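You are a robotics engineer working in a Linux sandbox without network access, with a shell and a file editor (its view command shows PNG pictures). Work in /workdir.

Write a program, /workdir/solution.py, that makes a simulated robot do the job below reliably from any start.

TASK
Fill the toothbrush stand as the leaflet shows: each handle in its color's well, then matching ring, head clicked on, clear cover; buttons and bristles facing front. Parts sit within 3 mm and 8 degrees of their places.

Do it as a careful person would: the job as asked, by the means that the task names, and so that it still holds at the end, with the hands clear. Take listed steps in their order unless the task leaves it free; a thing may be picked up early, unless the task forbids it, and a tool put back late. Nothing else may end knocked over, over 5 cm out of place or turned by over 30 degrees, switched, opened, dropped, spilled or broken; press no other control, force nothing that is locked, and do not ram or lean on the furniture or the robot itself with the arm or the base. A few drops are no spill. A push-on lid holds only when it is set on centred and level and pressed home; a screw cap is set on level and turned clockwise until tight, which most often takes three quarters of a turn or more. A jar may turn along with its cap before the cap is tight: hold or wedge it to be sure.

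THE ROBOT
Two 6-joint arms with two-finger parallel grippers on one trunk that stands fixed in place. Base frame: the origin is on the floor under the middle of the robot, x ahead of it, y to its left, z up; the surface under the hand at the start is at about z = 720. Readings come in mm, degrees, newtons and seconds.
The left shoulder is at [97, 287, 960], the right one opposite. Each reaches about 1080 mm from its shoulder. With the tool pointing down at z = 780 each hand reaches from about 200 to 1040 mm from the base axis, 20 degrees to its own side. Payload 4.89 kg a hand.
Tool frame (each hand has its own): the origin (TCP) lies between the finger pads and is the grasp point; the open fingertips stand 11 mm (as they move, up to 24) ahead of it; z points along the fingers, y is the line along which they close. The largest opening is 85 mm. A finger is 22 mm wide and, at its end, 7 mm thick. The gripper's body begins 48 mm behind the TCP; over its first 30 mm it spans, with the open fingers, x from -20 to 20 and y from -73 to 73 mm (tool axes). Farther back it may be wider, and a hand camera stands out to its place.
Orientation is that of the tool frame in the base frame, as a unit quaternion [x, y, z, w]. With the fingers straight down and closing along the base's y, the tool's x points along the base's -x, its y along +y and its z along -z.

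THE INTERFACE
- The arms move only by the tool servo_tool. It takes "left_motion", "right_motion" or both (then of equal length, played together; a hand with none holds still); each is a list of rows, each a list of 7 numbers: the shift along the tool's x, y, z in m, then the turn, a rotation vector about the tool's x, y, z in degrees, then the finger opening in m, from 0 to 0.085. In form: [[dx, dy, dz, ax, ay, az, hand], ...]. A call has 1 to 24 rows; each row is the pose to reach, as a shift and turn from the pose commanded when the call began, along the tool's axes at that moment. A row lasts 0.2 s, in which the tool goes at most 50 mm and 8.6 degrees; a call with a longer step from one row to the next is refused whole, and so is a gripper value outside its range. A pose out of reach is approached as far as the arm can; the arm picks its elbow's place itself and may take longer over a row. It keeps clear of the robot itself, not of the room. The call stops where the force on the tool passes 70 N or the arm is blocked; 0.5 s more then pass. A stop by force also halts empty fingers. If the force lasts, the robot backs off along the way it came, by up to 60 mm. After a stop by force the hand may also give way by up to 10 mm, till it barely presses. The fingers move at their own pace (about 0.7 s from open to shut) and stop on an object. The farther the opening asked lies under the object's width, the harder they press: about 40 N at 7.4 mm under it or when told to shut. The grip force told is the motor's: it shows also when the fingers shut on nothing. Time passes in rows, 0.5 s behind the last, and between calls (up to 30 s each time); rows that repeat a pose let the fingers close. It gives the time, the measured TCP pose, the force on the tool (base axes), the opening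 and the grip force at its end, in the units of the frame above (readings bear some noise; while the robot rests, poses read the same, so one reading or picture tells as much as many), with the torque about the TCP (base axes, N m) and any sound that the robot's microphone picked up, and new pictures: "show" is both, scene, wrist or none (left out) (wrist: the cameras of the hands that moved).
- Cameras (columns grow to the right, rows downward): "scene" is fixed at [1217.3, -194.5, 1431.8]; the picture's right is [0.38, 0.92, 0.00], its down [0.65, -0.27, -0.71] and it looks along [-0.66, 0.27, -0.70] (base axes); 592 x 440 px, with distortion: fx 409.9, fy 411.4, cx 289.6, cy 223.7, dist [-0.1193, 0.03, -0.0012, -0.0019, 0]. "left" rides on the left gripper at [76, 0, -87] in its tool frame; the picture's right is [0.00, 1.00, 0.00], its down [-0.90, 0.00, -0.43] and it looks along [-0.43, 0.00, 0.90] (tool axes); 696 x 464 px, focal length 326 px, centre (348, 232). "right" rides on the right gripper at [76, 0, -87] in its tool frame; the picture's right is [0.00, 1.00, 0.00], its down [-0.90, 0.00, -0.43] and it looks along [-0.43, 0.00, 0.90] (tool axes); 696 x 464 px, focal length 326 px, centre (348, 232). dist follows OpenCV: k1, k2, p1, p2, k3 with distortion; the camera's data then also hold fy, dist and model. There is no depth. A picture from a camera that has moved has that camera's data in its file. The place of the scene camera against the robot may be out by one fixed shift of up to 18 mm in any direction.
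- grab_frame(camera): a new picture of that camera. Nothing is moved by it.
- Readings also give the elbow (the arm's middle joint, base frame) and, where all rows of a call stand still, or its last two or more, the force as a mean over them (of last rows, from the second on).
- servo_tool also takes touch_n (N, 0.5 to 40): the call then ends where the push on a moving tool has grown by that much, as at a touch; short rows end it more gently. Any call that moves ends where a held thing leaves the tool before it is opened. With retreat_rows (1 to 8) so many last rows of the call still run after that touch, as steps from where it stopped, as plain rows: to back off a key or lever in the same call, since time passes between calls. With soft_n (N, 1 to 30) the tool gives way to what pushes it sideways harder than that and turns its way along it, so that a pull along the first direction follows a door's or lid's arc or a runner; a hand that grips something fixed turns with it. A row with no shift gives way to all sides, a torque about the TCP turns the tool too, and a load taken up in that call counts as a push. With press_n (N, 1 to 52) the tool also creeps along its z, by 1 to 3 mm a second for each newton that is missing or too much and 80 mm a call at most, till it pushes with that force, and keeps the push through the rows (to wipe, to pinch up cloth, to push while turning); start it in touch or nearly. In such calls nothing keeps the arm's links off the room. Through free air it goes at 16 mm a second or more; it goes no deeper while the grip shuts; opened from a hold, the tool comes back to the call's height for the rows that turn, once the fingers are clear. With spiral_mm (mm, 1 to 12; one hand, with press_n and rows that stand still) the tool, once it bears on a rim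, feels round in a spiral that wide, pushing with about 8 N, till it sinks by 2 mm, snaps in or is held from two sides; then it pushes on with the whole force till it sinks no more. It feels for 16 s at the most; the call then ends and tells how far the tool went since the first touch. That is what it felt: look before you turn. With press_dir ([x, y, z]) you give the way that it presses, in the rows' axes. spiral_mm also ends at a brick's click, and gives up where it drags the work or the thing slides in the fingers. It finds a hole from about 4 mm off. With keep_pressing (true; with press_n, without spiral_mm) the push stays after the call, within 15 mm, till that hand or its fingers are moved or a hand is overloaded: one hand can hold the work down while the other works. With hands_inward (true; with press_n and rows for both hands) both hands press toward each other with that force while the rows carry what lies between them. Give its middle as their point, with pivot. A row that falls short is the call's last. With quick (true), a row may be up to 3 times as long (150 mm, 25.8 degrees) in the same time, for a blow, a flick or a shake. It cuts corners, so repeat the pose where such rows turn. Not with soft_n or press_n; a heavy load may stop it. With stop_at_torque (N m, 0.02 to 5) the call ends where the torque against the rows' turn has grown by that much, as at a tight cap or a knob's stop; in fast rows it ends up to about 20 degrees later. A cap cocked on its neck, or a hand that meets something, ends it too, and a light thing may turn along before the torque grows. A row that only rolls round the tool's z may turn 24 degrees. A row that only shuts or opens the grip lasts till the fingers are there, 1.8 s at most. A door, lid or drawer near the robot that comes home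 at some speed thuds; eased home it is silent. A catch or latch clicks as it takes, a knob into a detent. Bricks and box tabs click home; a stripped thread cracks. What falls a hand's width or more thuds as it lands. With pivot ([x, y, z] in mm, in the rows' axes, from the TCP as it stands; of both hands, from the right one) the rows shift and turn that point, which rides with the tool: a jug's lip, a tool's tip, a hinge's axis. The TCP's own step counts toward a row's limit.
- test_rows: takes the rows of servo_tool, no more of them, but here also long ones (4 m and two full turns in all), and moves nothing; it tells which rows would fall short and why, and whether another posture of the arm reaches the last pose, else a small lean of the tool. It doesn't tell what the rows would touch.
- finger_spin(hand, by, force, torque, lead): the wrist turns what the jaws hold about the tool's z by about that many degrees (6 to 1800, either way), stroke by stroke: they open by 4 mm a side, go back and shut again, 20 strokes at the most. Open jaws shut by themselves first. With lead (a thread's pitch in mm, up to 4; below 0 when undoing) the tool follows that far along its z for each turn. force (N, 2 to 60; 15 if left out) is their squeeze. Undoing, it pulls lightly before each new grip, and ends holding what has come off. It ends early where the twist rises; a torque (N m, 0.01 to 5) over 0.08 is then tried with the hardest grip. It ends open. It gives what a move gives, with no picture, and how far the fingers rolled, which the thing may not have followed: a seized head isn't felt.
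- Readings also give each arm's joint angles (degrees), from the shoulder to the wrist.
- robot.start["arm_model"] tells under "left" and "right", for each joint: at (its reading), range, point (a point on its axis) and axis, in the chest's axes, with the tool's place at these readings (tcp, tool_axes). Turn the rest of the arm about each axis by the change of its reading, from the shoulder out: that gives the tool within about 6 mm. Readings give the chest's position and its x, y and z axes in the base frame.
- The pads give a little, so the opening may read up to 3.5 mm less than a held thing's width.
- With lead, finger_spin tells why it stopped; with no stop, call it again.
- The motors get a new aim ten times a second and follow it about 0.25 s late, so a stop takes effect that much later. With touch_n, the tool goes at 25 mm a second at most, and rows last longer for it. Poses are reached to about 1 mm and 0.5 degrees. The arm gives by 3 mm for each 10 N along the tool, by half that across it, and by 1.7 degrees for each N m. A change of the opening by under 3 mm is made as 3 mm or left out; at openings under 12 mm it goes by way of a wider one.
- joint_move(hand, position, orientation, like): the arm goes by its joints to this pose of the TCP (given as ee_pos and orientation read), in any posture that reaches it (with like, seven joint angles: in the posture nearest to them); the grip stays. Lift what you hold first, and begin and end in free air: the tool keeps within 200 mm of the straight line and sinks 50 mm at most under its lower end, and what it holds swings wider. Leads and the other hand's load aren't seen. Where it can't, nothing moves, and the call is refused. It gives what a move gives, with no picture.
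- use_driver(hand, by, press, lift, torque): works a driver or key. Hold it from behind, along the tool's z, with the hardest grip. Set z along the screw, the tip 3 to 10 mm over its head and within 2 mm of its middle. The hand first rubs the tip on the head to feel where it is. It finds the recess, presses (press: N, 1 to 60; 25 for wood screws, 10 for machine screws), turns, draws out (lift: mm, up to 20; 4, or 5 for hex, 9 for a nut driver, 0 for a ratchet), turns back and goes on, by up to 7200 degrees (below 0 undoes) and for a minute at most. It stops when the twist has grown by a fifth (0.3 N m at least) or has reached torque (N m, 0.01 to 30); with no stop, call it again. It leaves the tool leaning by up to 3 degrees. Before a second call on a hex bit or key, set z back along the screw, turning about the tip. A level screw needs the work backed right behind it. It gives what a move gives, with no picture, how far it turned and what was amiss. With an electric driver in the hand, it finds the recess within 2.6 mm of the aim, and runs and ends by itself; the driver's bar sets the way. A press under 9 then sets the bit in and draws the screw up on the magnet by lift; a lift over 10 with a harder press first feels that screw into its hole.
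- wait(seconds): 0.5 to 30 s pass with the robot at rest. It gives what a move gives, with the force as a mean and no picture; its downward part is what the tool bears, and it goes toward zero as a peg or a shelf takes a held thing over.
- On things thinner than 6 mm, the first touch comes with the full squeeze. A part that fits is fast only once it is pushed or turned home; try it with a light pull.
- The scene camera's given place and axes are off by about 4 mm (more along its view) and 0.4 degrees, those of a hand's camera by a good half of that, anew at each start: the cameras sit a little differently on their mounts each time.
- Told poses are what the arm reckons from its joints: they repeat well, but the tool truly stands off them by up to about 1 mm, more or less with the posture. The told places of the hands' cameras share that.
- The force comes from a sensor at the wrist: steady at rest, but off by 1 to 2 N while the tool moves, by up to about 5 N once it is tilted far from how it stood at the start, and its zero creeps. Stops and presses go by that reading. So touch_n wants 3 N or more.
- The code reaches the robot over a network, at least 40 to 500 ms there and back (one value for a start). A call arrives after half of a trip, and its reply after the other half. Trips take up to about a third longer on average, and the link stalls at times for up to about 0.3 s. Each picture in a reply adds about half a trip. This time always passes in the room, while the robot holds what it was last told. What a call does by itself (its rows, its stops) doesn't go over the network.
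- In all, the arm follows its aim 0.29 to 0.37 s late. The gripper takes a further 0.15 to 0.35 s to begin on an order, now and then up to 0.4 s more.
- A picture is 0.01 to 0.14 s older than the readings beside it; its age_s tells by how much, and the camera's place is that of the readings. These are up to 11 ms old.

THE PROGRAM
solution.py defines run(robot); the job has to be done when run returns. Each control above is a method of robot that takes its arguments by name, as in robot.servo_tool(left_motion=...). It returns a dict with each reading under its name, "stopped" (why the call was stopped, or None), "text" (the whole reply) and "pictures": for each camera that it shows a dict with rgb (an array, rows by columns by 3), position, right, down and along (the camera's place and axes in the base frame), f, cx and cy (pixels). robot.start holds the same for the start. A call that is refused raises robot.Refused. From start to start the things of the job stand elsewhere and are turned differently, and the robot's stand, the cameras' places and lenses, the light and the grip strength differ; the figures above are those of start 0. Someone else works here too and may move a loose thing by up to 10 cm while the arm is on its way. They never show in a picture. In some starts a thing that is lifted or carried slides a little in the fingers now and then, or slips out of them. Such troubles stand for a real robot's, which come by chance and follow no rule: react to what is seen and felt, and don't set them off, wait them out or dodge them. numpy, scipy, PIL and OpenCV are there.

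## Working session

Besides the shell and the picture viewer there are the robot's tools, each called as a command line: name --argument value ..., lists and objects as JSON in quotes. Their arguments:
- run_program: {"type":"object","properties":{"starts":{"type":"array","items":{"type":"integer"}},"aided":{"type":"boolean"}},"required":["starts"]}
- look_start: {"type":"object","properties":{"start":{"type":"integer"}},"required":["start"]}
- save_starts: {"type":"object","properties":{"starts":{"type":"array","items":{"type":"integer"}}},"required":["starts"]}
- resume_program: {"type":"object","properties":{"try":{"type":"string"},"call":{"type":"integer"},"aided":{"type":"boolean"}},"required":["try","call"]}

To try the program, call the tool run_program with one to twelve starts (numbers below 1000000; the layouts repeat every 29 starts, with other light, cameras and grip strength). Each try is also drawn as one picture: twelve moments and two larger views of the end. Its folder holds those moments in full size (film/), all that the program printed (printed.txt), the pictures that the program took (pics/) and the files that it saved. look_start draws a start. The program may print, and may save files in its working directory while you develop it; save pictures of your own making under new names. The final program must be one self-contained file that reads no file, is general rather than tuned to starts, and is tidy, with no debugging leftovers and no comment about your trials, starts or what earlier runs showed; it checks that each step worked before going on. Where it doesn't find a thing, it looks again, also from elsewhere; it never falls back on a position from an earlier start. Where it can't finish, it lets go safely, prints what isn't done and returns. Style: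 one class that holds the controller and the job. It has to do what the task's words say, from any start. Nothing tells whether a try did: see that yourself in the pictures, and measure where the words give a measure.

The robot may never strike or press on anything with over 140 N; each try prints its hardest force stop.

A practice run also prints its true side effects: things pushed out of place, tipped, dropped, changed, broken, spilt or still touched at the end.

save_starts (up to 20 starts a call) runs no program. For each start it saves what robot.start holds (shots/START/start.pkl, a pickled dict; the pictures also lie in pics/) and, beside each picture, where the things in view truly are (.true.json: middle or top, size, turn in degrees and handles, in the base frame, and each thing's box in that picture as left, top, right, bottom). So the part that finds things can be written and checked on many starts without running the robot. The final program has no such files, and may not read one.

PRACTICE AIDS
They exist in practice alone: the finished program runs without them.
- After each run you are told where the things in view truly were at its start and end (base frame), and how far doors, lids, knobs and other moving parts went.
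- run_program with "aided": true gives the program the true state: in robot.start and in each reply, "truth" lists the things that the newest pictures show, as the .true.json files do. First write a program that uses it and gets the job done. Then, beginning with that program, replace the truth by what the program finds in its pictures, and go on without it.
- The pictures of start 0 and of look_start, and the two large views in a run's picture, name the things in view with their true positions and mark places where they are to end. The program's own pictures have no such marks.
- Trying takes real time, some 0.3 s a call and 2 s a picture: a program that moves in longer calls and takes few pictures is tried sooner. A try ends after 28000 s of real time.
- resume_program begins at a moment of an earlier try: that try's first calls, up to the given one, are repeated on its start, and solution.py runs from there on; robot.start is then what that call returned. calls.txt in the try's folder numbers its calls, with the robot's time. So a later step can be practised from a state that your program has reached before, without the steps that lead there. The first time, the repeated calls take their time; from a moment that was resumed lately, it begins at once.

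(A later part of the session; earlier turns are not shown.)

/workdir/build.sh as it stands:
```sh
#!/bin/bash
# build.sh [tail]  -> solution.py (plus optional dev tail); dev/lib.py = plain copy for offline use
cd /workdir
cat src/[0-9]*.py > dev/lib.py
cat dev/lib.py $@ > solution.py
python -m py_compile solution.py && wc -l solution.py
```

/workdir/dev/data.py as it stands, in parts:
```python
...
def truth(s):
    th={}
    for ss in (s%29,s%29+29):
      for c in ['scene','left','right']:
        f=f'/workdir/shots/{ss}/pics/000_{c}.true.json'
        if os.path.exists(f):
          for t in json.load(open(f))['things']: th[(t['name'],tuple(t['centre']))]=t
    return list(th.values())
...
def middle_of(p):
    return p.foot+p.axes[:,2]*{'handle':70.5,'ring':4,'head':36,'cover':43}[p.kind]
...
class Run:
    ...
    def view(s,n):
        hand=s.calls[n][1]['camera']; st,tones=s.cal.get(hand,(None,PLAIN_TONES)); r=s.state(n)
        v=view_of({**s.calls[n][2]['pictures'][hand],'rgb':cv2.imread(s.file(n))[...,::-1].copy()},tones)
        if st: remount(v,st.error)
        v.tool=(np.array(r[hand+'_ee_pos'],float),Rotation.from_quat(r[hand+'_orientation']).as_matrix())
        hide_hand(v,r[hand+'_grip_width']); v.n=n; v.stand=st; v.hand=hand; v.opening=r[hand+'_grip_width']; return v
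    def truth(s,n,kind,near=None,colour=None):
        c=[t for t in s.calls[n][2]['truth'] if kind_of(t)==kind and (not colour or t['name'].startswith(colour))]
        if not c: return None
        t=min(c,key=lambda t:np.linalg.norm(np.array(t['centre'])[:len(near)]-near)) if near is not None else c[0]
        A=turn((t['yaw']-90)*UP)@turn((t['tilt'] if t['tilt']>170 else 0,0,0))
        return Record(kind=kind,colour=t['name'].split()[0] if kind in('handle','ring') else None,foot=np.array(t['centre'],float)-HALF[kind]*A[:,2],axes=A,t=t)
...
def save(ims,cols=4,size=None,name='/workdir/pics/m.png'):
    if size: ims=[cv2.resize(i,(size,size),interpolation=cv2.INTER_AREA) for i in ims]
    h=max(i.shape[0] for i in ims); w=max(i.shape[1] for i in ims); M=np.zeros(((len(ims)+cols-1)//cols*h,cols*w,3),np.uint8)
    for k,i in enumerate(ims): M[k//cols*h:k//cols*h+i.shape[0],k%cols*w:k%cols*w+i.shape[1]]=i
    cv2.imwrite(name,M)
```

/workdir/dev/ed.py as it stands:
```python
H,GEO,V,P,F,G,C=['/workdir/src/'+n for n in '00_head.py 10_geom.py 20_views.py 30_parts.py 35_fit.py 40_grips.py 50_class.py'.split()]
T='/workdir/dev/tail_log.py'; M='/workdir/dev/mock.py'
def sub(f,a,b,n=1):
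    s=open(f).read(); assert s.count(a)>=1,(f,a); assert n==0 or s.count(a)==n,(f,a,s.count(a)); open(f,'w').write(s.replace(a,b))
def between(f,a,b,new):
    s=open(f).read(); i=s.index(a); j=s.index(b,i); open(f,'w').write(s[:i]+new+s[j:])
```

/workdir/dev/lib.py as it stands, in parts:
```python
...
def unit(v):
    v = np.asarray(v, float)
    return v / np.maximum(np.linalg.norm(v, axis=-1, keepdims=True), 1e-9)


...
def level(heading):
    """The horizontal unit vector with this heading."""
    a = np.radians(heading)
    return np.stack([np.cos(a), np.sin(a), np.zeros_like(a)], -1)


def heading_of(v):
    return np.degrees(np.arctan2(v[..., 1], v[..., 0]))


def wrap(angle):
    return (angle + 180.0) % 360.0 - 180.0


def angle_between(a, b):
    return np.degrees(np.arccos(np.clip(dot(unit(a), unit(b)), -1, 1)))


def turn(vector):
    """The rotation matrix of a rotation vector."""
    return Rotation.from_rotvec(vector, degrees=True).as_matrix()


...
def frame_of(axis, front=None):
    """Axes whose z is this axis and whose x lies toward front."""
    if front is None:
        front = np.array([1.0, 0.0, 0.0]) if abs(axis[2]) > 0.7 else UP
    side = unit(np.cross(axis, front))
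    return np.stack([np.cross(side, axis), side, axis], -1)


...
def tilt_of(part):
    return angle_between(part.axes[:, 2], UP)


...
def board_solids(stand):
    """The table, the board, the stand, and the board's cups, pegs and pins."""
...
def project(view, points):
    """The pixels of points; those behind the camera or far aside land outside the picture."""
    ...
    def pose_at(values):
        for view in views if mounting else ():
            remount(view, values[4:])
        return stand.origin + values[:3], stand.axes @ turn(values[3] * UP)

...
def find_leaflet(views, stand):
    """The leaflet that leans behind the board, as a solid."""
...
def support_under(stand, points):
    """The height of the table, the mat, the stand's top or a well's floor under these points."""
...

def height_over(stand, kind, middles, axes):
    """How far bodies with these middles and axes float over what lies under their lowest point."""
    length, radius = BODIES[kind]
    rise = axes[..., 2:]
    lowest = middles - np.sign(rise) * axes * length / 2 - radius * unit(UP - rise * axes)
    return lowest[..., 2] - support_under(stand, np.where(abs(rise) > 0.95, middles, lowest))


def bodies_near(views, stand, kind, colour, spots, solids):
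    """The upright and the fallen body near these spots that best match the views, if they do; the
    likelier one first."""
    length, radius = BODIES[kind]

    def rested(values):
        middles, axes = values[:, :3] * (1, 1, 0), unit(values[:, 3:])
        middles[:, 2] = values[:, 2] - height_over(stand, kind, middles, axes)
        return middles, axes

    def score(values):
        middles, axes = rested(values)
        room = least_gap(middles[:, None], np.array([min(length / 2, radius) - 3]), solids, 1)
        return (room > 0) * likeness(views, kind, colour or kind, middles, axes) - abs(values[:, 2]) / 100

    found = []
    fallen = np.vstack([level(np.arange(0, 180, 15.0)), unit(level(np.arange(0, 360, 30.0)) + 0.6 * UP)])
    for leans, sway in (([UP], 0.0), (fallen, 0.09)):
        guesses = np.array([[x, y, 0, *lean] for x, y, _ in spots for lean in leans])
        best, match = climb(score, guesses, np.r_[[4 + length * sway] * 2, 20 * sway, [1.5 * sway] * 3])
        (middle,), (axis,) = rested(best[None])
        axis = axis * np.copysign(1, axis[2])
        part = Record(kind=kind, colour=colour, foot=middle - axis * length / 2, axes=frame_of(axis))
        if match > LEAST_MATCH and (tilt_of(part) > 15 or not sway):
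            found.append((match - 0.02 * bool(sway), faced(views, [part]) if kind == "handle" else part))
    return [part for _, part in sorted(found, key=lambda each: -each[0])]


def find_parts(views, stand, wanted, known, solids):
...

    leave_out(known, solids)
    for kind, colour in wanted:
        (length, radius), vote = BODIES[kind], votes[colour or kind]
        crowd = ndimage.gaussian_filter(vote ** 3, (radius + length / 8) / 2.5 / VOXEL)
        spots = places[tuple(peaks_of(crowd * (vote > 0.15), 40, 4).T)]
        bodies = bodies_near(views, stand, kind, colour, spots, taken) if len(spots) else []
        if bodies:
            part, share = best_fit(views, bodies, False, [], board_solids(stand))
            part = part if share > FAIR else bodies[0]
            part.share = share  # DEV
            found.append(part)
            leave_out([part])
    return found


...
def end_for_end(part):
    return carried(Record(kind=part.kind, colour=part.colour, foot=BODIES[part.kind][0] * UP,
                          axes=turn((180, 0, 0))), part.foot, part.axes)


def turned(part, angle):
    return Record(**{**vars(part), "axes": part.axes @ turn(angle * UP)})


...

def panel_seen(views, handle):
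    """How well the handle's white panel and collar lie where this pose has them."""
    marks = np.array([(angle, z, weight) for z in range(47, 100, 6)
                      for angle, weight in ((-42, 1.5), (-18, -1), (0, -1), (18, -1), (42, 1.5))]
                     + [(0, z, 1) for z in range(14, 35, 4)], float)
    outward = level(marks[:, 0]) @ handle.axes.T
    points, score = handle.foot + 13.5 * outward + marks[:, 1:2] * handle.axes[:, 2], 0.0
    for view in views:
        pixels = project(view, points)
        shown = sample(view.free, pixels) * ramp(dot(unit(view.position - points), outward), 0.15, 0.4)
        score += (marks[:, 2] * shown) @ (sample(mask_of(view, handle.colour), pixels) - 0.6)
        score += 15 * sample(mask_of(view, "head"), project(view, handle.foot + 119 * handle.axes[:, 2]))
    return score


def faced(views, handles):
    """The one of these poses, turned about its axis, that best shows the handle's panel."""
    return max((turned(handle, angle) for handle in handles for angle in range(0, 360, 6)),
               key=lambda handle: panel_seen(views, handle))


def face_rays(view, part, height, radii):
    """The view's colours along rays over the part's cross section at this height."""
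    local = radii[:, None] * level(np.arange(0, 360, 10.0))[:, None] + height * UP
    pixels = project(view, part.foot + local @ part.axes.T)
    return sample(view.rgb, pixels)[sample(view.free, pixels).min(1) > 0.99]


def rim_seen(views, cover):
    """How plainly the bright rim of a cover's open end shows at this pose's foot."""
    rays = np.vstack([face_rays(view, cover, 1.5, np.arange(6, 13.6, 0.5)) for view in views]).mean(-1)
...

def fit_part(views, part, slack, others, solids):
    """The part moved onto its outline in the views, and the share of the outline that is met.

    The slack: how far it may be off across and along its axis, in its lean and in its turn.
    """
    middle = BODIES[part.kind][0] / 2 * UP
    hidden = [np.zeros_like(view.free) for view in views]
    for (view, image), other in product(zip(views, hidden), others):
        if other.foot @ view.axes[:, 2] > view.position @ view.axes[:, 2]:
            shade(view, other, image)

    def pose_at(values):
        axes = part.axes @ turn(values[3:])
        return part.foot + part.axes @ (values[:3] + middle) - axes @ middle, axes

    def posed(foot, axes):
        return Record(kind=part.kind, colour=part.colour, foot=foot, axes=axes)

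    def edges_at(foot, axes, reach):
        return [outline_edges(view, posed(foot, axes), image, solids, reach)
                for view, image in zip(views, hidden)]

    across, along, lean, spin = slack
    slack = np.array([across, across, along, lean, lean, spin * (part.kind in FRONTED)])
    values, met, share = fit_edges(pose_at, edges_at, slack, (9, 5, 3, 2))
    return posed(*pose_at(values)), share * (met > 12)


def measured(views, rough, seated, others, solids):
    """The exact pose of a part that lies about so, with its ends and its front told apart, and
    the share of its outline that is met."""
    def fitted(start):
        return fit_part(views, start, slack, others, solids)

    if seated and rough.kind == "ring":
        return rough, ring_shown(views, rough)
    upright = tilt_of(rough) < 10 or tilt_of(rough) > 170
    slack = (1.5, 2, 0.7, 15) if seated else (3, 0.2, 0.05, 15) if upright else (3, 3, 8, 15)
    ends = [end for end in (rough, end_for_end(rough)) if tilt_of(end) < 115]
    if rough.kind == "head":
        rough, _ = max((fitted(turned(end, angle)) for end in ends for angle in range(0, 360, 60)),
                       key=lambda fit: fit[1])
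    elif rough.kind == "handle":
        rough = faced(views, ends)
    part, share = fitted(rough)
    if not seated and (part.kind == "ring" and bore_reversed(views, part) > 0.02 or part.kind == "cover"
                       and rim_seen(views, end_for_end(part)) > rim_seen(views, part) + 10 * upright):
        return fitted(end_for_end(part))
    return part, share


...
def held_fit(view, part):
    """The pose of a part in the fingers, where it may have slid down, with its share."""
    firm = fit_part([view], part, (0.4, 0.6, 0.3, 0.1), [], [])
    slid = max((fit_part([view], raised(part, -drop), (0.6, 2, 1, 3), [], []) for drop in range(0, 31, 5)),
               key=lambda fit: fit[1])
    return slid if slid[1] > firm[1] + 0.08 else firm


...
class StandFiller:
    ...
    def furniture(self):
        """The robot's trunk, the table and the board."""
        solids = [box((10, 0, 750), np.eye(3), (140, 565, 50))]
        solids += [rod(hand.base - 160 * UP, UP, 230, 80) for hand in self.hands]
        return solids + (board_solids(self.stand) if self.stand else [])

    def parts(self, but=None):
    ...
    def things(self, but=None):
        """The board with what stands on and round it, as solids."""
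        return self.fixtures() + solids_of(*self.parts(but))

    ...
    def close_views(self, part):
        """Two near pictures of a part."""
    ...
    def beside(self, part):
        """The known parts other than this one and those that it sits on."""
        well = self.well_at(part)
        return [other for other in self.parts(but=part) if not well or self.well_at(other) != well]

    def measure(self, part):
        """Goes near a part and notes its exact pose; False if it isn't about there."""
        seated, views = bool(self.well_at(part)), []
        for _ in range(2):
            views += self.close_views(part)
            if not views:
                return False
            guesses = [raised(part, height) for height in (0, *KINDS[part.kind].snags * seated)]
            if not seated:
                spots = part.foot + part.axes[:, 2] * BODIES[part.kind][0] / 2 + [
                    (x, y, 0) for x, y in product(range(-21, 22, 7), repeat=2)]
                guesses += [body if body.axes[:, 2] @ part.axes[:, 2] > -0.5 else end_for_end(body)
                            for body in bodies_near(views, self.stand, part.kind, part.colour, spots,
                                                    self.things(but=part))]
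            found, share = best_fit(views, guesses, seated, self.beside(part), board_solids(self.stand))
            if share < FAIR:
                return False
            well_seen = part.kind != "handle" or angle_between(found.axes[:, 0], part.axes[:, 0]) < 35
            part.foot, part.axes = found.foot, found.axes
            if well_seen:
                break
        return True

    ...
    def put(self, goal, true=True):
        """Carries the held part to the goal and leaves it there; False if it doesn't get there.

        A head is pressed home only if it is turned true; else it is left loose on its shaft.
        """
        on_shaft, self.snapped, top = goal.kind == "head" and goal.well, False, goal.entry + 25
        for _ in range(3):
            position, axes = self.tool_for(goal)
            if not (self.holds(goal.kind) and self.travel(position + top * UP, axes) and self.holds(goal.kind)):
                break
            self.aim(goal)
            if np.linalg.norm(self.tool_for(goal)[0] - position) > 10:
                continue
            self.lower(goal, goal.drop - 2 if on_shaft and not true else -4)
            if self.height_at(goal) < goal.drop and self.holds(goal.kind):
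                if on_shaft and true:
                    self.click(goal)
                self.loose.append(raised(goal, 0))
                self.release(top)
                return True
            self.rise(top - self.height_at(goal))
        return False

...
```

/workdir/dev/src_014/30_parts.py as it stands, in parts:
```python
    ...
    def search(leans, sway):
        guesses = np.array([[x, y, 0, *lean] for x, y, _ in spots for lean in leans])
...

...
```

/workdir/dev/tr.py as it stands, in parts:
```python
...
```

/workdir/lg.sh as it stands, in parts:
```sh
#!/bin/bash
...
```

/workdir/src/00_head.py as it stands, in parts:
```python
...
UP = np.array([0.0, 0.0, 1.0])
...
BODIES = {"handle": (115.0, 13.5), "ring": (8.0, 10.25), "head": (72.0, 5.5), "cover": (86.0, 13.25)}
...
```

View /workdir/runs/017_start11/film.png

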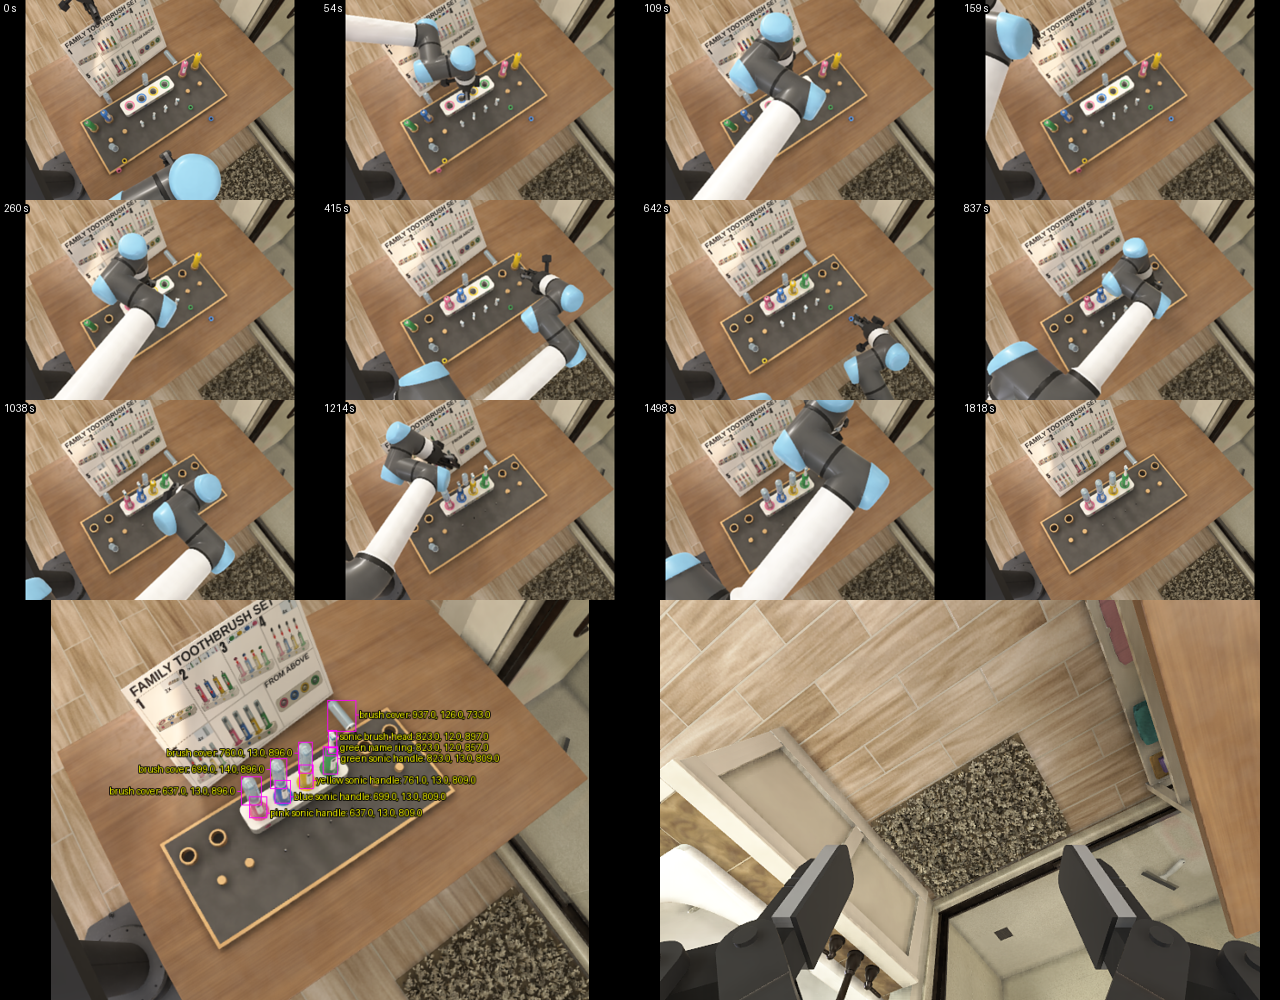

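```bash
cd /workdir && W=170 ./lg.sh 017_start11 125 200; echo; W=170 ./lg.sh 017_start11 682 690; echo; W=200 ./lg.sh 017_start5 341 385 | grep -v '^ <'
```

```text
 125 best_fit (<blue handle 699.1,12.4,806.8 y0.8 T0.3@49> 0.65) y1 T0 d[ 0.1 -0.6 -2.2] 
 125 face_front 
 125 > fill (handle yellow) t=276
 129 best_fit (<yellow handle 1005.4,17.4,800.5 y60.2 T0.0@5> 0.75) y60 T0 d[ 0.4 -0.6 -2.5] 
 129 plan_for <plan left c119 pos[-10.72 0. 119.58] tilt30 cam-0 to yellow>
 136 best_fit (<yellow handle 1005.3,16.8,800.9 y-125.5 T0.0@11> 0.97) y60 T0 d[ 0.3 -1.2 -2.1] 
 141 best_fit (<yellow handle 1005.2,16.9,801.4 y11.8 T0.0@14> 0.86) y60 T0 d[ 0.2 -1.1 -1.6] 
 141 plan_for <plan right c247 pos[ 3.18 -5.51 109.29] tilt38 cam-60 to yellow>
 148 best_fit (<yellow handle 1005.1,17.9,800.3 y63.6 T0.0@-6> 0.76) y60 T0 d[ 0.1 -0.1 -2.7] 
 152 best_fit (<yellow handle 1005.2,17.8,800.3 y63 T0.0@-6> 0.73) y60 T0 d[ 0.2 -0.2 -2.7] 
 152 plan_for <plan left c121 pos[-10.72 0. 119.58] tilt30 cam180 to yellow>
 159 best_fit (<yellow handle 1005.2,16.7,802.0 y-138.5 T0.0@114> 0.95) y60 T0 d[ 0.2 -1.3 -1. ] 
 165 best_fit (<yellow handle 1005.1,17,802.0 y-72.8 T0.0@131> 0.73) y60 T0 d[ 0.1 -1. -1. ] 
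 165 plan_for <plan right c74 pos[ 6.36 -0. 99.29] tilt38 cam-0 to yellow>
 172 best_fit (<yellow handle 1004.2,17.7,801.7 y61.4 T0.0@86> 0.89) y60 T0 d[-0.8 -0.3 -1.3] 
 176 best_fit (<yellow handle 1004.7,17.7,801.5 y65 T0.0@18> 0.76) y60 T0 d[-0.3 -0.3 -1.5] 
 176 plan_for <plan right c105 pos[-14.65 -3.93 116.17] tilt45 cam-165 to yellow>
 180 fit_part (<yellow handle 1004.6,17.6,801.5 y65 T0.0@17> 0.92) y60 T0 d[-0.4 -0.4 -1.5]
 191 held_fit (<yellow handle 760.8,11.7,856.3 y0.1 T3.5@96> 0.82) y-5 T0 d[-0.2 -1.3 -3.7]
 191 aim  y-5 T0 d[-0.4 -0.1 -1. ]
 197 lower  h=-1.0 F[-1. -0.2 5. ] grip 26.7 43.4

 682 best_fit (< cover 759,12.6,894.9 y90 T0.2@68> 0.98) y34 T0 d[-1. -0.4 -1.1] 
 682 > fill (cover green) t=1381
 686 best_fit (< cover 937.2,126.6,731.0 y-178.8 T90.3@91> 0.80) y-179 T90 d[ 0.2 0.6 -2. ] [25, -1, 19, -1, 4, -4]
 686 plan_for 

 341 best_fit (<blue handle 647.2,62.5,806.7 y0.4 T0.4@65> 0.59) y0 T0 d[-0.8 -0.5 -2.3] 
 341 face_front 
 341 > fill (ring yellow) t=660
 345 best_fit (<yellow ring 390.3,-144.7,731.9 y179.9 T52.5@-91> 0.98) y180 T53 d[-0.7 -1.7 1.9] [-0.54, -0.36, -0.58]
 345 plan_for <plan right c27 pos[ 8.55 -0.08 24.65] tilt23 cam-1 trueFalse to yellow>
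 349 fit_part (<yellow ring 389.9,-143.1,734.0 y179.9 T52.5@-91> 0.98) y180 T53 d[-1.1 -0.1 4. ]
 356 ! stopped in row 1 (right hand): the force on the tool passed its limit at 70 N (the readings are from after the stop); the commanded pose is now the measured one F[-1.1, 0.9, 0.6]
 358 put False
 358 set_aside False
 378 survey 
 382 best_fit (<yellow ring 389.1,-142.3,731.3 y178.9 T56.7@-90> 0.99) y180 T58 d[-0.9 -0.3 0.3] [-0.38, -0.38, -0.21]
 382 plan_for <plan right c30 pos[ 8.55 0.08 24.65] tilt23 cam1 trueFalse to yellow>
 385 fit_part (<yellow ring 389,-141.9,731.8 y178.9 T56.7@-90> 0.98) y180 T58 d[-1. 0.1 0.8]
```

```bash
cd /workdir && grep -n '^ 356' runs/017_start5/log.txt | cut -c1-500; python dev/tr.py 017_start5 "yellow name ring" 345 372 | cut -c1-200
```

```text
163: 356       ! stopped in row 1 (right hand): the force on the tool passed its limit at 70 N (the readings are from after the stop); the commanded pose is now the measured one None at [389.7, -154.4, 755.5] F[-1.1, 0.9, 0.6]
164: 356     set_fingers (15.00) -> 19.60 at [ 389.7 -154.4  755.5] F[-1.1  0.9  0.6] grip 19.6 0.0 [0.0s]
345 grab_frame
346 serv 2  t670.6 [ 426.2 -136.6  806.4] w 35.6 0.1 F [-1.5, -0.6, 0.8] ([391.0, -143.0, 730.0], 180.0, 53)  
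347 serv 17  t674.7 [ 412.8 -148.7  792.3] w 35.6 0.0 F [-1.3, 0.5, 0.1] ([391.0, -143.0, 730.0], 180.0, 53)  
348 serv 14  t678.2 [ 390.5 -155.7  806.9] w 35.6 0.1 F [-1.0, 0.5, -0.8] ([391.0, -143.0, 730.0], 180.0, 53)  
349 grab_frame
350 serv 3 7 t681.3 [ 389.4 -154.7  758.5] w 35.6 0.0 F [-1.5, 0.6, 0.5] ([391.0, -143.0, 730.0], 180.0, 53)  
351 serv 2  t682.4 [ 390.1 -153.9  758.4] w 35.6 0.0 F [-1.4, 0.5, 0.3] ([391.0, -143.0, 730.0], 180.0, 53)  
352 serv 2  t683.5 [ 389.8 -153.9  757.7] w 35.6 0.1 F [-1.2, 0.3, -0.1] ([391.0, -143.0, 730.0], 180.0, 53)  
353 serv 2  t684.7 [ 390.  -153.8  758.5] w 35.6 0.0 F [-1.2, 0.3, -0.5] ([391.0, -143.0, 730.0], 180.0, 53)  
354 serv 2  t685.8 [ 389.5 -154.9  758.5] w 35.6 0.0 F [-1.1, 0.6, -0.6] ([391.0, -143.0, 730.0], 180.0, 53)  
355 serv 2 5 t686.9 [ 389.2 -153.5  753.7] w 35.6 0.0 F [-1.4, 0.4, -0.2] ([391.0, -143.0, 730.0], 180.0, 53)  
356 serv 2  t688.4 [ 389.7 -154.4  755.5] w 19.6 0.0 F [-1.1, 0.9, 0.6] ([390.0, -142.0, 731.0], 180.0, 58) stopped in row 1 (right hand): the force 
357 serv 4  t690.0 [ 389.2 -153.3  774. ] w 15.2 0.0 F [-1.4, 0.6, -1.3] ([390.0, -142.0, 731.0], 180.0, 58)  
358 serv 3  t691.3 [ 389.2 -153.5  809. ] w 15.2 0.1 F [-1.4, 0.2, -1.0] ([390.0, -142.0, 731.0], 180.0, 58)  
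359 serv 2  t693.6 [ 389.2 -153.5  808.9] w 85.2 0.0 F [-1.2, 0.9, -1.1] ([390.0, -142.0, 731.0], 180.0, 58)  
360 serv 17  t697.8 [ 460.6  -54.  1005. ] w 85.2 0.0 F [-1.0, 0.3, -0.6] ([390.0, -142.0, 731.0], 180.0, 58)  
361 serv 8  t700.1 [ 434.6  -24.1 1104.2] w 85.2 0.0 F [-0.9, 0.0, -0.6] ([390.0, -142.0, 731.0], 180.0, 58)  
362 grab_frame
363 serv 17  t704.5 [ 613.8 -145.3 1113.6] w 85.2 0.1 F [-1.0, 0.1, 0.5] ([390.0, -142.0, 731.0], 180.0, 58)  
364 grab_frame
365 serv 11  t707.6 [ 850.9 -162.6 1125.3] w 85.2 0.1 F [-1.3, -0.2, -0.1] ([390.0, -142.0, 731.0], 180.0, 58)  
366 grab_frame
367 serv 17  t711.9 [ 855.7  -94.6 1115.1] w 85.2 0.1 F [-0.7, 0.2, -0.4] ([390.0, -142.0, 731.0], 180.0, 58)  
368 serv 17  t716.0 [ 855.4  -23.8 1103.9] w 85.2 0.1 F [-0.5, 0.2, -0.5] ([390.0, -142.0, 731.0], 180.0, 58)  
369 serv 9  t718.6 [ 851.7    4.3 1100. ] w 85.2 0.1 F [-0.4, 0.1, -0.2] ([390.0, -142.0, 731.0], 180.0, 58)  
370 grab_frame
371 serv 17  t722.9 [ 735.6  101.5 1089.3] w 85.2 0.1 F [-0.3, -0.4, -0.5] ([390.0, -142.0, 731.0], 180.0, 58)  
372 grab_frame
```

```bash
cd /workdir && cat > dev/t_lean.py <<'EOF'
from data import *
def parse(line):
    m=re.search(r'\(\(([v\d ]+)\)\) -> \(<(\w*) (\w+) ([-\d.]+),([-\d.]+),([-\d.]+) y([-\d.]+) T([-\d.]+)@([-\d.]+)> ([\d.]+)\) TRUE \[([^]]*)\] y([-\d.]+) T([\d.]+)',line)
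    if not m: return
    ns=[int(x[1:]) for x in m[1].split()]; col,kind=m[2] or None,m[3]; mid=np.array([float(m[i]) for i in (4,5,6)]); yaw,t,h=float(m[7]),float(m[8]),float(m[9])
    ax=level(h)*np.sin(np.radians(t))+UP*np.cos(np.radians(t)); A=frame_of(ax,level(yaw-90))
    return ns,Record(kind=kind,colour=col,foot=mid-ax*{'handle':70.5,'ring':4,'head':36,'cover':43}[kind],axes=A),np.array(eval('['+m[11]+']'),float),float(m[13]),float(m[10])
def cases(names):
  for name in names:
    R=Run(name)
    for line in open(R.d+'/log.txt'):
        p=parse(line)
        if p: yield (name,R,line.split()[1],*p)
if __name__=='__main__':
  for name,R,what,ns,p,tc,tt,sh in cases(sys.argv[1:]):
    if 10<tilt_of(p)<170 and what!='held_fit':
        st=R.cal[R.calls[ns[0]][1]['camera']][0]; mid=p.foot+p.axes[:,2]*BODIES[p.kind][0]/2
        vs=[R.calls[n][2]['pictures'][R.calls[n][1]['camera']]['position'] for n in ns]
        print(name[4:],ns,what[:4],p.kind,'T%.0f/%.0f'%(tilt_of(p),tt),'d',(middle_of(p)-tc-(st.origin[2]-766)*UP).round(1),'over %.1f'%height_over(st,p.kind,mid,p.axes[:,2]),'base %.0f'%angle_between(vs[0]-mid,vs[-1]-mid))
EOF
cd dev; python t_lean.py 017_start5 017_start11 017_start14 017_start25 016_start10 016_start3
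```

```text
start5 [273, 275] best ring T91/90 d [-1.2 -1.2  1.5] over 1.2 base 55
start5 [278] fit_ ring T91/90 d [-1.  -0.9  1.9] over 1.6 base 0
start5 [343, 345] best ring T52/53 d [-0.7 -1.7  2.6] over 2.0 base 56
start5 [349] fit_ ring T52/53 d [-1.1 -0.1  4.7] over 4.1 base 0
start5 [380, 382] best ring T57/58 d [-0.9 -0.3  1. ] over 1.2 base 56
start5 [385] fit_ ring T57/58 d [-1.   0.1  1.5] over 1.7 base 0
start5 [633, 635] best cover T74/74 d [-0.9 -1.8  1. ] over 1.4 base 29
start5 [640] fit_ cover T74/74 d [-1.3 -1.4 -0. ] over 0.4 base 0
start5 [662, 664] best cover T90/90 d [-0.9 -0.7  2.1] over 1.8 base 51
start5 [667] fit_ cover T90/90 d [-1.1 -1.1  1.6] over 1.3 base 0
start11 [255, 257] best ring T50/51 d [ 0.3 -1.3  2.4] over 2.9 base 56
start11 [261] fit_ ring T50/51 d [-0.5  0.3  4.3] over 4.8 base 0
start11 [349, 351] best ring T88/90 d [-0.6  0.4  2.5] over 2.1 base 55
start11 [355] fit_ ring T88/90 d [-0.7  0.3  2.6] over 2.2 base 0
start11 [357, 359] best ring T90/90 d [ 0.  -1.2  1.6] over 1.3 base 49
start11 [362] fit_ ring T90/90 d [-0.2 -1.4  1.2] over 0.9 base 0
start11 [646, 649] best cover T90/90 d [0.  5.1 0.2] over -0.1 base 40
start11 [684, 686] best cover T90/90 d [0.2 0.6 0.1] over -0.4 base 25
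start11 [761, 764] best cover T90/90 d [0.  0.  0.2] over -0.2 base 24
start14 [487, 489] best cover T68/68 d [-0.9 -0.5  0.5] over 0.1 base 51
start14 [493] fit_ cover T68/68 d [-0.8 -0.5  0.5] over 0.1 base 0
start14 [519, 521] best cover T64/64 d [-0.7 -1.  -0.2] over -1.0 base 51
start14 [525] fit_ cover T64/64 d [-0.6 -1.  -0.3] over -1.1 base 0
start25 [527, 529] best cover T90/90 d [-0.5 -0.5 -0.1] over -0.5 base 55
start25 [533] fit_ cover T90/90 d [-0.5 -0.5 -0.1] over -0.5 base 0
start25 [555, 557] best cover T90/90 d [-1.2  1.1  0.1] over -0.3 base 54
start25 [560] fit_ cover T90/90 d [-1.4  1.   0.5] over 0.1 base 0
start25 [586, 588] best cover T90/90 d [-0.3 -0.4  1.2] over 0.8 base 56
start25 [591] fit_ cover T90/90 d [-0.3 -0.6  1.7] over 1.3 base 0
start25 [612, 614] best cover T90/90 d [-0.7  0.1 -0.1] over -0.6 base 44
start25 [617] fit_ cover T90/90 d [-0.7  0.1  0.6] over 0.1 base 0
start10 [220, 222] best ring T53/53 d [ 0.6 -0.7  0.3] over 0.7 base 34
start10 [226] fit_ ring T53/53 d [ 0.5 -0.2  0.8] over 1.2 base 0
start10 [318, 320] best ring T140/0 d [0.  1.2 1.4] over -4.3 base 55
start10 [423, 425] best ring T14/0 d [0.3 0.9 0.5] over -2.0 base 55
start10 [428] fit_ ring T14/0 d [0.9 0.3 0.7] over -1.8 base 0
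start10 [639, 641] best cover T90/90 d [ 1.  -0.1  0.9] over 0.5 base 48
start10 [645] fit_ cover T90/90 d [ 1.4  0.  -0. ] over -0.4 base 0
start10 [656] fit_ cover T89/90 d [ 1.1 -0.1 -1.3] over 35.8 base 0
start10 [666, 668] best cover T90/90 d [1.1 0.4 1.9] over 1.5 base 47
start10 [671] fit_ cover T90/90 d [1.2 0.6 1.5] over 1.1 base 0
start10 [709, 712] best cover T90/90 d [0.4 0.6 0.3] over -0.1 base 50
start10 [717, 720] best cover T90/90 d [ 0.3 -0.9 -0.4] over -0.8 base 48
start10 [724] fit_ cover T90/90 d [ 0.1 -0.9 -0.4] over -0.8 base 0
start10 [736] fit_ cover T90/90 d [ 1.   0.2 -0.2] over 37.4 base 0
start10 [746, 748] best cover T90/90 d [ 0.9 -0.9 -0.5] over -0.9 base 43
start10 [753, 756] best cover T90/90 d [0.7 1.  0.6] over 0.2 base 54
start10 [760] fit_ cover T90/90 d [0.7 1.  0.3] over -0.1 base 0
start10 [786, 788] best cover T90/90 d [ 0.7 -0.9  1.7] over 1.2 base 55
start10 [791] fit_ cover T90/90 d [ 0.9 -0.9  1.9] over 1.4 base 0
start3 [531, 534] best ring T90/90 d [0.6 0.6 1.1] over 0.8 base 55
start3 [538] fit_ ring T90/90 d [0.  0.8 0.9] over 0.6 base 0
```

```bash
cd /workdir/dev && cp -r ../src src_017 && cat > e2.py <<'EOF'
from ed import *
between(P,'def height_over(','def bodies_near','''def half_height(kind, axes):
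    """How far the middle of a body with such an axis lies over its lowest point."""
    length, radius = BODIES[kind]
    return length / 2 * abs(axes[..., 2]) + radius * np.hypot(axes[..., 0], axes[..., 1])


def height_over(stand, kind, middles, axes):
    """How far bodies with these middles and axes float over what lies under their lowest point."""
    length, radius = BODIES[kind]
    rise = axes[..., 2:]
    lowest = middles - np.sign(rise) * axes * length / 2 - radius * unit(UP - rise * axes)
    return lowest[..., 2] - support_under(stand, np.where(abs(rise) > 0.95, middles, lowest))


''')
between(F,'def fit_part(','    hidden = [','''def fit_part(views, part, slack, others=(), stand=None):
    """The part moved onto its outline in the views, and the share of the outline that is met.

    The slack: how far it may be off sideways, in height, in its lean and in its turn. With the
    stand given, a fallen part keeps touching what lies under it.
    """
    middle, solids = BODIES[part.kind][0] / 2 * UP, board_solids(stand) if stand else []
    centre, floor = part.foot + part.axes @ middle, None
    if stand and 10 < tilt_of(part) < 170:
        gap = height_over(stand, part.kind, centre, part.axes[:, 2])
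        floor = centre[2] - half_height(part.kind, part.axes[:, 2]) - gap * (abs(gap) < 7)
''')
sub(F,'''        return part.foot + part.axes @ (values[:3] + middle) - axes @ middle, axes
''','''        height = centre[2] if floor is None else floor + half_height(part.kind, axes[:, 2])
        return np.r_[centre[:2], height] + values[:3] - axes @ middle, axes
''')
sub(F,'''    across, along, lean, spin = slack
    slack = np.array([across, across, along,''','''    sideways, upward, lean, spin = slack
    slack = np.array([sideways, sideways, upward,''')
sub(F,'seated, others, solids)','seated, others, stand)',0)
sub(F,'start, slack, others, solids)','start, slack, others, stand)')
sub(F,'else (3, 3, 8, 15)','else (3, 0.2, 8, 15)')
sub(F,', [], [])',')',0)
sub(P,'[], board_solids(stand))','[], stand)')
sub(C,'self.beside(part), board_solids(self.stand))','self.beside(part), self.stand)')
sub(C,'''self.beside(part),
                               board_solids(self.stand))''','self.beside(part), self.stand)')
sub(C,'''[held],
                                     board_solids(self.stand))''','''[held],
                                     self.stand)''')
EOF
python e2.py && cd .. && ./build.sh dev/tail_log.py && cd dev && cat > t_lean2.py <<'EOF'
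from t_lean import *
prev=None
for name,R,what,ns,p,tc,tt,sh in cases(sys.argv[1:]):
    if 10<tilt_of(p)<170 and what!='held_fit' and tt>5:
        vs=[R.view(n) for n in ns]; st=vs[0].stand
        if height_over(st,p.kind,p.foot+p.axes[:,2]*BODIES[p.kind][0]/2,p.axes[:,2])>20: continue
        q,s=fit_part(vs,p,(3,0.2,8,15),[],st) if what=='best_fit' else fit_part(vs,prev,(0.5,0.05,0.02,0.1),[],st)
        prev=q
        if p.kind=='ring' or what=='best_fit': print(name[4:],ns,what[:4],p.kind,'T%.0f>%.0f/%.0f'%(tilt_of(p),tilt_of(q),tt),'d',(middle_of(p)-tc-(st.origin[2]-766)*UP).round(1),(middle_of(q)-tc-(st.origin[2]-766)*UP).round(1),'%.2f>%.2f'%(sh,s))
EOF
python t_lean2.py 017_start5 017_start11 017_start14 016_start10 016_start3
cat > t_panel.py <<'EOF'
from t_lean import *
for name,R,what,ns,p,tc,tt,sh in cases(sys.argv[1:]):
    if p.kind=='handle' and what=='best_fit':
        vs=[R.view(n) for n in ns]; ty=R.truth(ns[-1],'handle',tc,p.colour).t['yaw']
        print('%s:%.0f(%.0f)'%(ns[-1],panel_seen(vs,p)-panel_seen(vs,turned(p,180)),wrap(heading_of(p.axes[:,0])+90-ty)),end=' ')
EOF
python t_panel.py 017_start11 017_start5 016_start10
```

```text
1767 solution.py
start5 [273, 275] best ring T91>93/90 d [-1.2 -1.2  1.5] [-0.9 -1.2  0.8] 0.99>0.97
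start5 [278] fit_ ring T91>93/90 d [-1.  -0.9  1.9] [ 0.7 -1.9  0.5] 0.98>0.98
start5 [343, 345] best ring T52>61/53 d [-0.7 -1.7  2.6] [-0.8 -1.5  1.5] 0.98>0.85
start5 [349] fit_ ring T52>61/53 d [-1.1 -0.1  4.7] [-1.2 -0.   0.9] 0.98>0.79
start5 [380, 382] best ring T57>60/58 d [-0.9 -0.3  1. ] [-0.9 -0.2  0.4] 0.99>0.92
start5 [385] fit_ ring T57>60/58 d [-1.   0.1  1.5] [-1.   0.1 -0.1] 0.98>0.98
start5 [633, 635] best cover T74>73/74 d [-0.9 -1.8  1. ] [-0.9 -1.8  0.6] 0.86>0.86
start5 [662, 664] best cover T90>89/90 d [-0.9 -0.7  2.1] [-0.9 -0.6  1.7] 0.85>0.85
start11 [255, 257] best ring T50>60/51 d [ 0.3 -1.3  2.4] [ 0.3 -1.   0.7] 0.96>0.67
start11 [261] fit_ ring T50>60/51 d [-0.5  0.3  4.3] [-0.1  0.4 -0.1] 0.98>0.79
start11 [349, 351] best ring T88>87/90 d [-0.6  0.4  2.5] [-1.   0.8  1.2] 0.99>0.81
start11 [355] fit_ ring T88>87/90 d [-0.7  0.3  2.6] [ 0.3 -1.6  0.5] 0.00>0.72
start11 [357, 359] best ring T90>91/90 d [ 0.  -1.2  1.6] [ 0.4 -1.4  0.8] 0.99>0.93
start11 [362] fit_ ring T90>91/90 d [-0.2 -1.4  1.2] [ 0.3 -2.3  0.4] 0.98>0.98
start11 [646, 649] best cover T90>90/90 d [0.  5.1 0.2] [-0.   5.1  0.3] 0.73>0.73
start11 [684, 686] best cover T90>90/90 d [0.2 0.6 0.1] [0.2 0.4 0.3] 0.80>0.79
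start11 [761, 764] best cover T90>90/90 d [0.  0.  0.2] [ 0.  -0.   0.3] 0.82>0.82
start14 [487, 489] best cover T68>68/68 d [-0.9 -0.5  0.5] [-1.  -0.6  0.4] 0.80>0.81
start14 [519, 521] best cover T64>64/64 d [-0.7 -1.  -0.2] [-0.7 -1.   0. ] 0.83>0.83
start10 [220, 222] best ring T53>55/53 d [ 0.6 -0.7  0.3] [ 0.6 -0.6 -0.2] 0.98>0.96
start10 [226] fit_ ring T53>55/53 d [ 0.5 -0.2  0.8] [ 0.5 -0.3 -0.3] 0.98>0.98
start10 [639, 641] best cover T90>90/90 d [ 1.  -0.1  0.9] [1.  0.  0.9] 0.83>0.84
start10 [666, 668] best cover T90>89/90 d [1.1 0.4 1.9] [1.1 0.4 1.5] 0.84>0.84
start10 [709, 712] best cover T90>90/90 d [0.4 0.6 0.3] [0.4 0.6 0.3] 0.84>0.85
start10 [717, 720] best cover T90>90/90 d [ 0.3 -0.9 -0.4] [ 0.2 -0.9  0.3] 0.89>0.88
start10 [746, 748] best cover T90>90/90 d [ 0.9 -0.9 -0.5] [ 0.9 -0.5  0.3] 0.83>0.82
start10 [753, 756] best cover T90>90/90 d [0.7 1.  0.6] [0.7 1.  0.6] 0.86>0.85
start10 [786, 788] best cover T90>91/90 d [ 0.7 -0.9  1.7] [ 0.7 -0.4  1.5] 0.77>0.80
start3 [531, 534] best ring T90>91/90 d [0.6 0.6 1.1] [0.6 0.5 0.7] 0.99>0.99
start3 [538] fit_ ring T90>91/90 d [0.  0.8 0.9] [-0.   0.5  0.3] 0.97>0.90
72:39(0) 99:39(0) 103:35(-1) 125:42(-0) 129:12(0) 136:3(174) 141:2(-48) 148:11(4) 152:29(3) 159:-0(162) 165:-5(-133) 172:-0(1) 176:9(5) 204:42(-0) 222:40(0) 226:30(0) 252:41(0) 285:40(0) 320:40(0) 390:40(-0) 425:40(0) 73:38(0) 100:40(-1) 104:36(-1) 130:41(-1) 147:41(0) 151:18(1) 158:3(5) 182:43(-0) 200:43(-1) 205:34(1) 231:39(0) 306:39(-0) 341:40(0) 413:39(-0) 448:40(0) 72:37(0) 98:40(-1) 102:36(-1) 124:42(-0) 128:18(-2) 135:1(5) 161:40(0) 187:42(-0) 192:35(0) 218:43(0) 
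```

```bash
cd /workdir/dev && cat > e3.py <<'EOF'
from ed import *
between(P,'def half_height(','def height_over','')
between(F,'    The slack: how far it may be off sideways','    hidden = [','''    The slack: how far it may be off sideways, in height, in its lean and in its turn. With the
    stand given, a fallen part is set on what lies under it.
    """
    middle, solids = BODIES[part.kind][0] / 2 * UP, board_solids(stand) if stand else []
''')
between(F,'        height = centre[2] if','    def posed','''        return part.foot + part.axes @ middle + values[:3] - axes @ middle, axes

''')
sub(F,'''    return posed(*pose_at(values)), share * (met > 12)''','''    foot, axes = pose_at(values)
    if stand and 10 < angle_between(axes[:, 2], UP) < 170:
        gap = height_over(stand, part.kind, foot + axes @ middle, axes[:, 2])
        foot = foot - gap * (abs(gap) < 5) * UP
    return posed(foot, axes), share * (met > 12)''')
sub(F,'else (3, 0.2, 8, 15)','else (3, 3, 8, 15)')
between(F,'def faced(','def face_rays','''def faced(views, handles):
    """The one of these poses, turned about its axis, that best shows the handle's panel; if the
    views don't show it, the least turned one that faces away from them."""
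    def facing(handle):
        middle = handle.foot + 70 * handle.axes[:, 2]
        return max(0.45, *(unit(view.position - middle) @ handle.axes[:, 0] for view in views))

    angles = sorted(range(-180, 180, 6), key=abs)
    handle, angle = max(product(handles, angles), key=lambda pose: panel_seen(views, turned(*pose)))
    if panel_seen(views, turned(handle, angle)) > panel_seen(views, turned(handle, angle + 180)) + 6:
        return turned(handle, angle)
    return min((turned(handle, angle) for angle in angles), key=facing)


''')
sub(F,'''def panel_seen(''','''def likened(body, part):
    """The body with its ends and its front as the part has them."""
    body = body if body.axes[:, 2] @ part.axes[:, 2] > -0.5 else end_for_end(body)
    return turned(body, heading_of(part.axes[:, 0] @ body.axes))


def panel_seen(''')
sub(P,'faced(views, [part]) if kind == "handle" else part))','part))')
sub(C,'''                guesses += [body if body.axes[:, 2] @ part.axes[:, 2] > -0.5 else end_for_end(body)
                            for body in bodies_near(views, self.stand, part.kind, part.colour, spots,
                                                    self.things(but=part))]''','''                guesses += [likened(body, part) for body in bodies_near(
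                    views, self.stand, part.kind, part.colour, spots, self.things(but=part))]''')
sub(C,'''        for _ in range(2):
            views += self.close_views(part)''','''        for _ in range(3):
            views += self.close_views(part)''')
EOF
python e3.py && cd .. && ./build.sh dev/tail_log.py && cd dev && python t_lean2.py 017_start5 017_start11 | grep ring
cat > t_panel.py <<'EOF'
from t_lean import *
for name,R,what,ns,p,tc,tt,sh in cases(sys.argv[1:]):
    if p.kind=='handle' and what=='best_fit':
        vs=[R.view(n) for n in ns]; t=R.truth(ns[-1],'handle',tc,p.colour); ty=t.t['yaw']
        c=panel_seen(vs,t.__class__(**{**vars(p),'axes':t.axes}))-panel_seen(vs,turned(t.__class__(**{**vars(p),'axes':t.axes}),180))
        if c>32: continue
        p.axes=t.axes; out=[]
        for a in (0,90,180,270):
            q,s=measured(vs,turned(p,a),False,[],vs[0].stand); out.append('%.0f'%wrap(heading_of(q.axes[:,0])+90-ty))
        print(name[4:],ns,'contrast %.0f'%c,out)
EOF
python t_panel.py 017_start11 017_start5 016_start10 017_start14
```

```text
1773 solution.py
start5 [273, 275] best ring T91>91/90 d [-1.2 -1.2  1.5] [-1.2 -1.2  0.3] 0.99>0.98
start5 [278] fit_ ring T91>91/90 d [-1.  -0.9  1.9] [ 0.8 -2.   0.3] 0.98>0.98
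start5 [343, 345] best ring T52>50/53 d [-0.7 -1.7  2.6] [-0.7 -1.7  0.4] 0.98>0.99
start5 [349] fit_ ring T52>50/53 d [-1.1 -0.1  4.7] [-1.1  0.1  0.4] 0.98>0.98
start5 [380, 382] best ring T57>56/58 d [-0.9 -0.3  1. ] [-0.9 -0.3 -0.3] 0.99>0.96
start5 [385] fit_ ring T57>56/58 d [-1.   0.1  1.5] [-1.   0.1 -0.3] 0.98>0.98
start11 [255, 257] best ring T50>49/51 d [ 0.3 -1.3  2.4] [ 0.3 -1.3 -0.7] 0.96>0.97
start11 [261] fit_ ring T50>49/51 d [-0.5  0.3  4.3] [ 0.1  0.6 -0.7] 0.98>0.98
start11 [349, 351] best ring T88>88/90 d [-0.6  0.4  2.5] [-0.6  0.4  0.4] 0.99>0.99
start11 [355] fit_ ring T88>88/90 d [-0.7  0.3  2.6] [ 0.3 -1.8  0.4] 0.00>0.93
start11 [357, 359] best ring T90>90/90 d [ 0.  -1.2  1.6] [ 0.  -1.2  0.3] 0.99>0.99
start11 [362] fit_ ring T90>90/90 d [-0.2 -1.4  1.2] [ 0.3 -2.4  0.3] 0.98>0.98
start11 [127, 129] contrast 12 ['0', '0', '0', '0']
start11 [134, 136] contrast -3 ['3', '93', '176', '-87']
start11 [134, 136, 139, 141] contrast 4 ['3', '46', '-87', '-56']
start11 [146, 148] contrast 13 ['3', '3', '3', '3']
start11 [146, 148, 150, 152] contrast 32 ['3', '3', '3', '3']
start11 [157, 159] contrast -3 ['3', '93', '174', '-87']
start11 [157, 159, 163, 165] contrast -2 ['-1', '69', '-67', '-65']
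start11 [170, 172] contrast 0 ['14', '84', '136', '-9']
start11 [170, 172, 174, 176] contrast 12 ['5', '5', '5', '5']
start11 [224, 226] contrast 30 ['0', '0', '0', '0']
start5 [149, 151] contrast 18 ['1', '1', '1', '1']
start5 [156, 158] contrast 6 ['4', '4', '4', '4']
start10 [126, 128] contrast 18 ['-2', '-2', '-2', '-2']
start10 [133, 135] contrast 1 ['1', '92', '167', '-133']
start14 [64, 67] contrast 20 ['0', '0', '0', '0']
start14 [124, 126] contrast 12 ['2', '2', '2', '2']
```

```bash
cd /workdir/dev && cat t_job.py; cat > t_leaf.py <<'EOF'
from data import *
R=Run('017_start11'); ns=[n for n in R.shots if 30<n<=67][-7:]; print(ns)
vs=[R.view(n) for n in ns]; st=vs[0].stand; lf=find_leaflet(vs,st)
foot=lf.middle-lf.axes@(0,lf.half[1],1.5-lf.half[2]); print(foot,(foot-st.origin)@st.axes,heading_of(lf.axes[:,0]),st.origin,[(h,c[0].origin) for h,c in R.cal.items()])
for n in (684,686):
    v=R.view(n); print(v.position)
ims=[]
for n in (684,686):
    v=R.view(n); im=np.uint8(v.rgb[...,::-1]).copy()
    c=foot+np.array([[-212,0,0],[212,0,0],[212,200,0],[-212,200,0]])@lf.axes.T
    pts=np.vstack([np.linspace(c[i],c[i+1],40) for i in range(2)])
    for p in project(v,pts):
        cv2.circle(im,(int(p[0]),int(p[1])),1,(0,0,255),-1)
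    ims.append(im)
save(ims,2)
EOF
python t_leaf.py
```

```text
from data import *
import lib
def load(S):
    job=StandFiller.__new__(StandFiller); vars(job).update(pickle.load(open(f'/tmp/mock/{S}/job.pkl','rb'))); return job
if __name__=='__main__':
    job=load(11); part=[p for p in job.loose if p.kind=='cover'][0]; print(part, job.leaflet)
    seat=job.seat_for('cover','green')
    rests=job.rests_for(part); print(len(rests))
    for r in rests:
        f=job.plan(part,r,900)
        s=f and job.plan(part,seat,900,f.goal)
        print(r.foot.round(), r.axes[:,2].round(1), f and (f.hand.name,round(f.cost)), s and round(s.cost))
[53, 55, 57, 59, 63, 65, 67]
[752.85 163.92 717.94] [ 22.99 151.67 -46.  ] 7.08988002125847 [729.74  12.27 763.94] [('left', array([730.02,  11.97, 765.74])), ('right', array([729.74,  12.27, 763.94]))]
[886.46  37.78 884.13]
[963.92  25.2  882.74]
```

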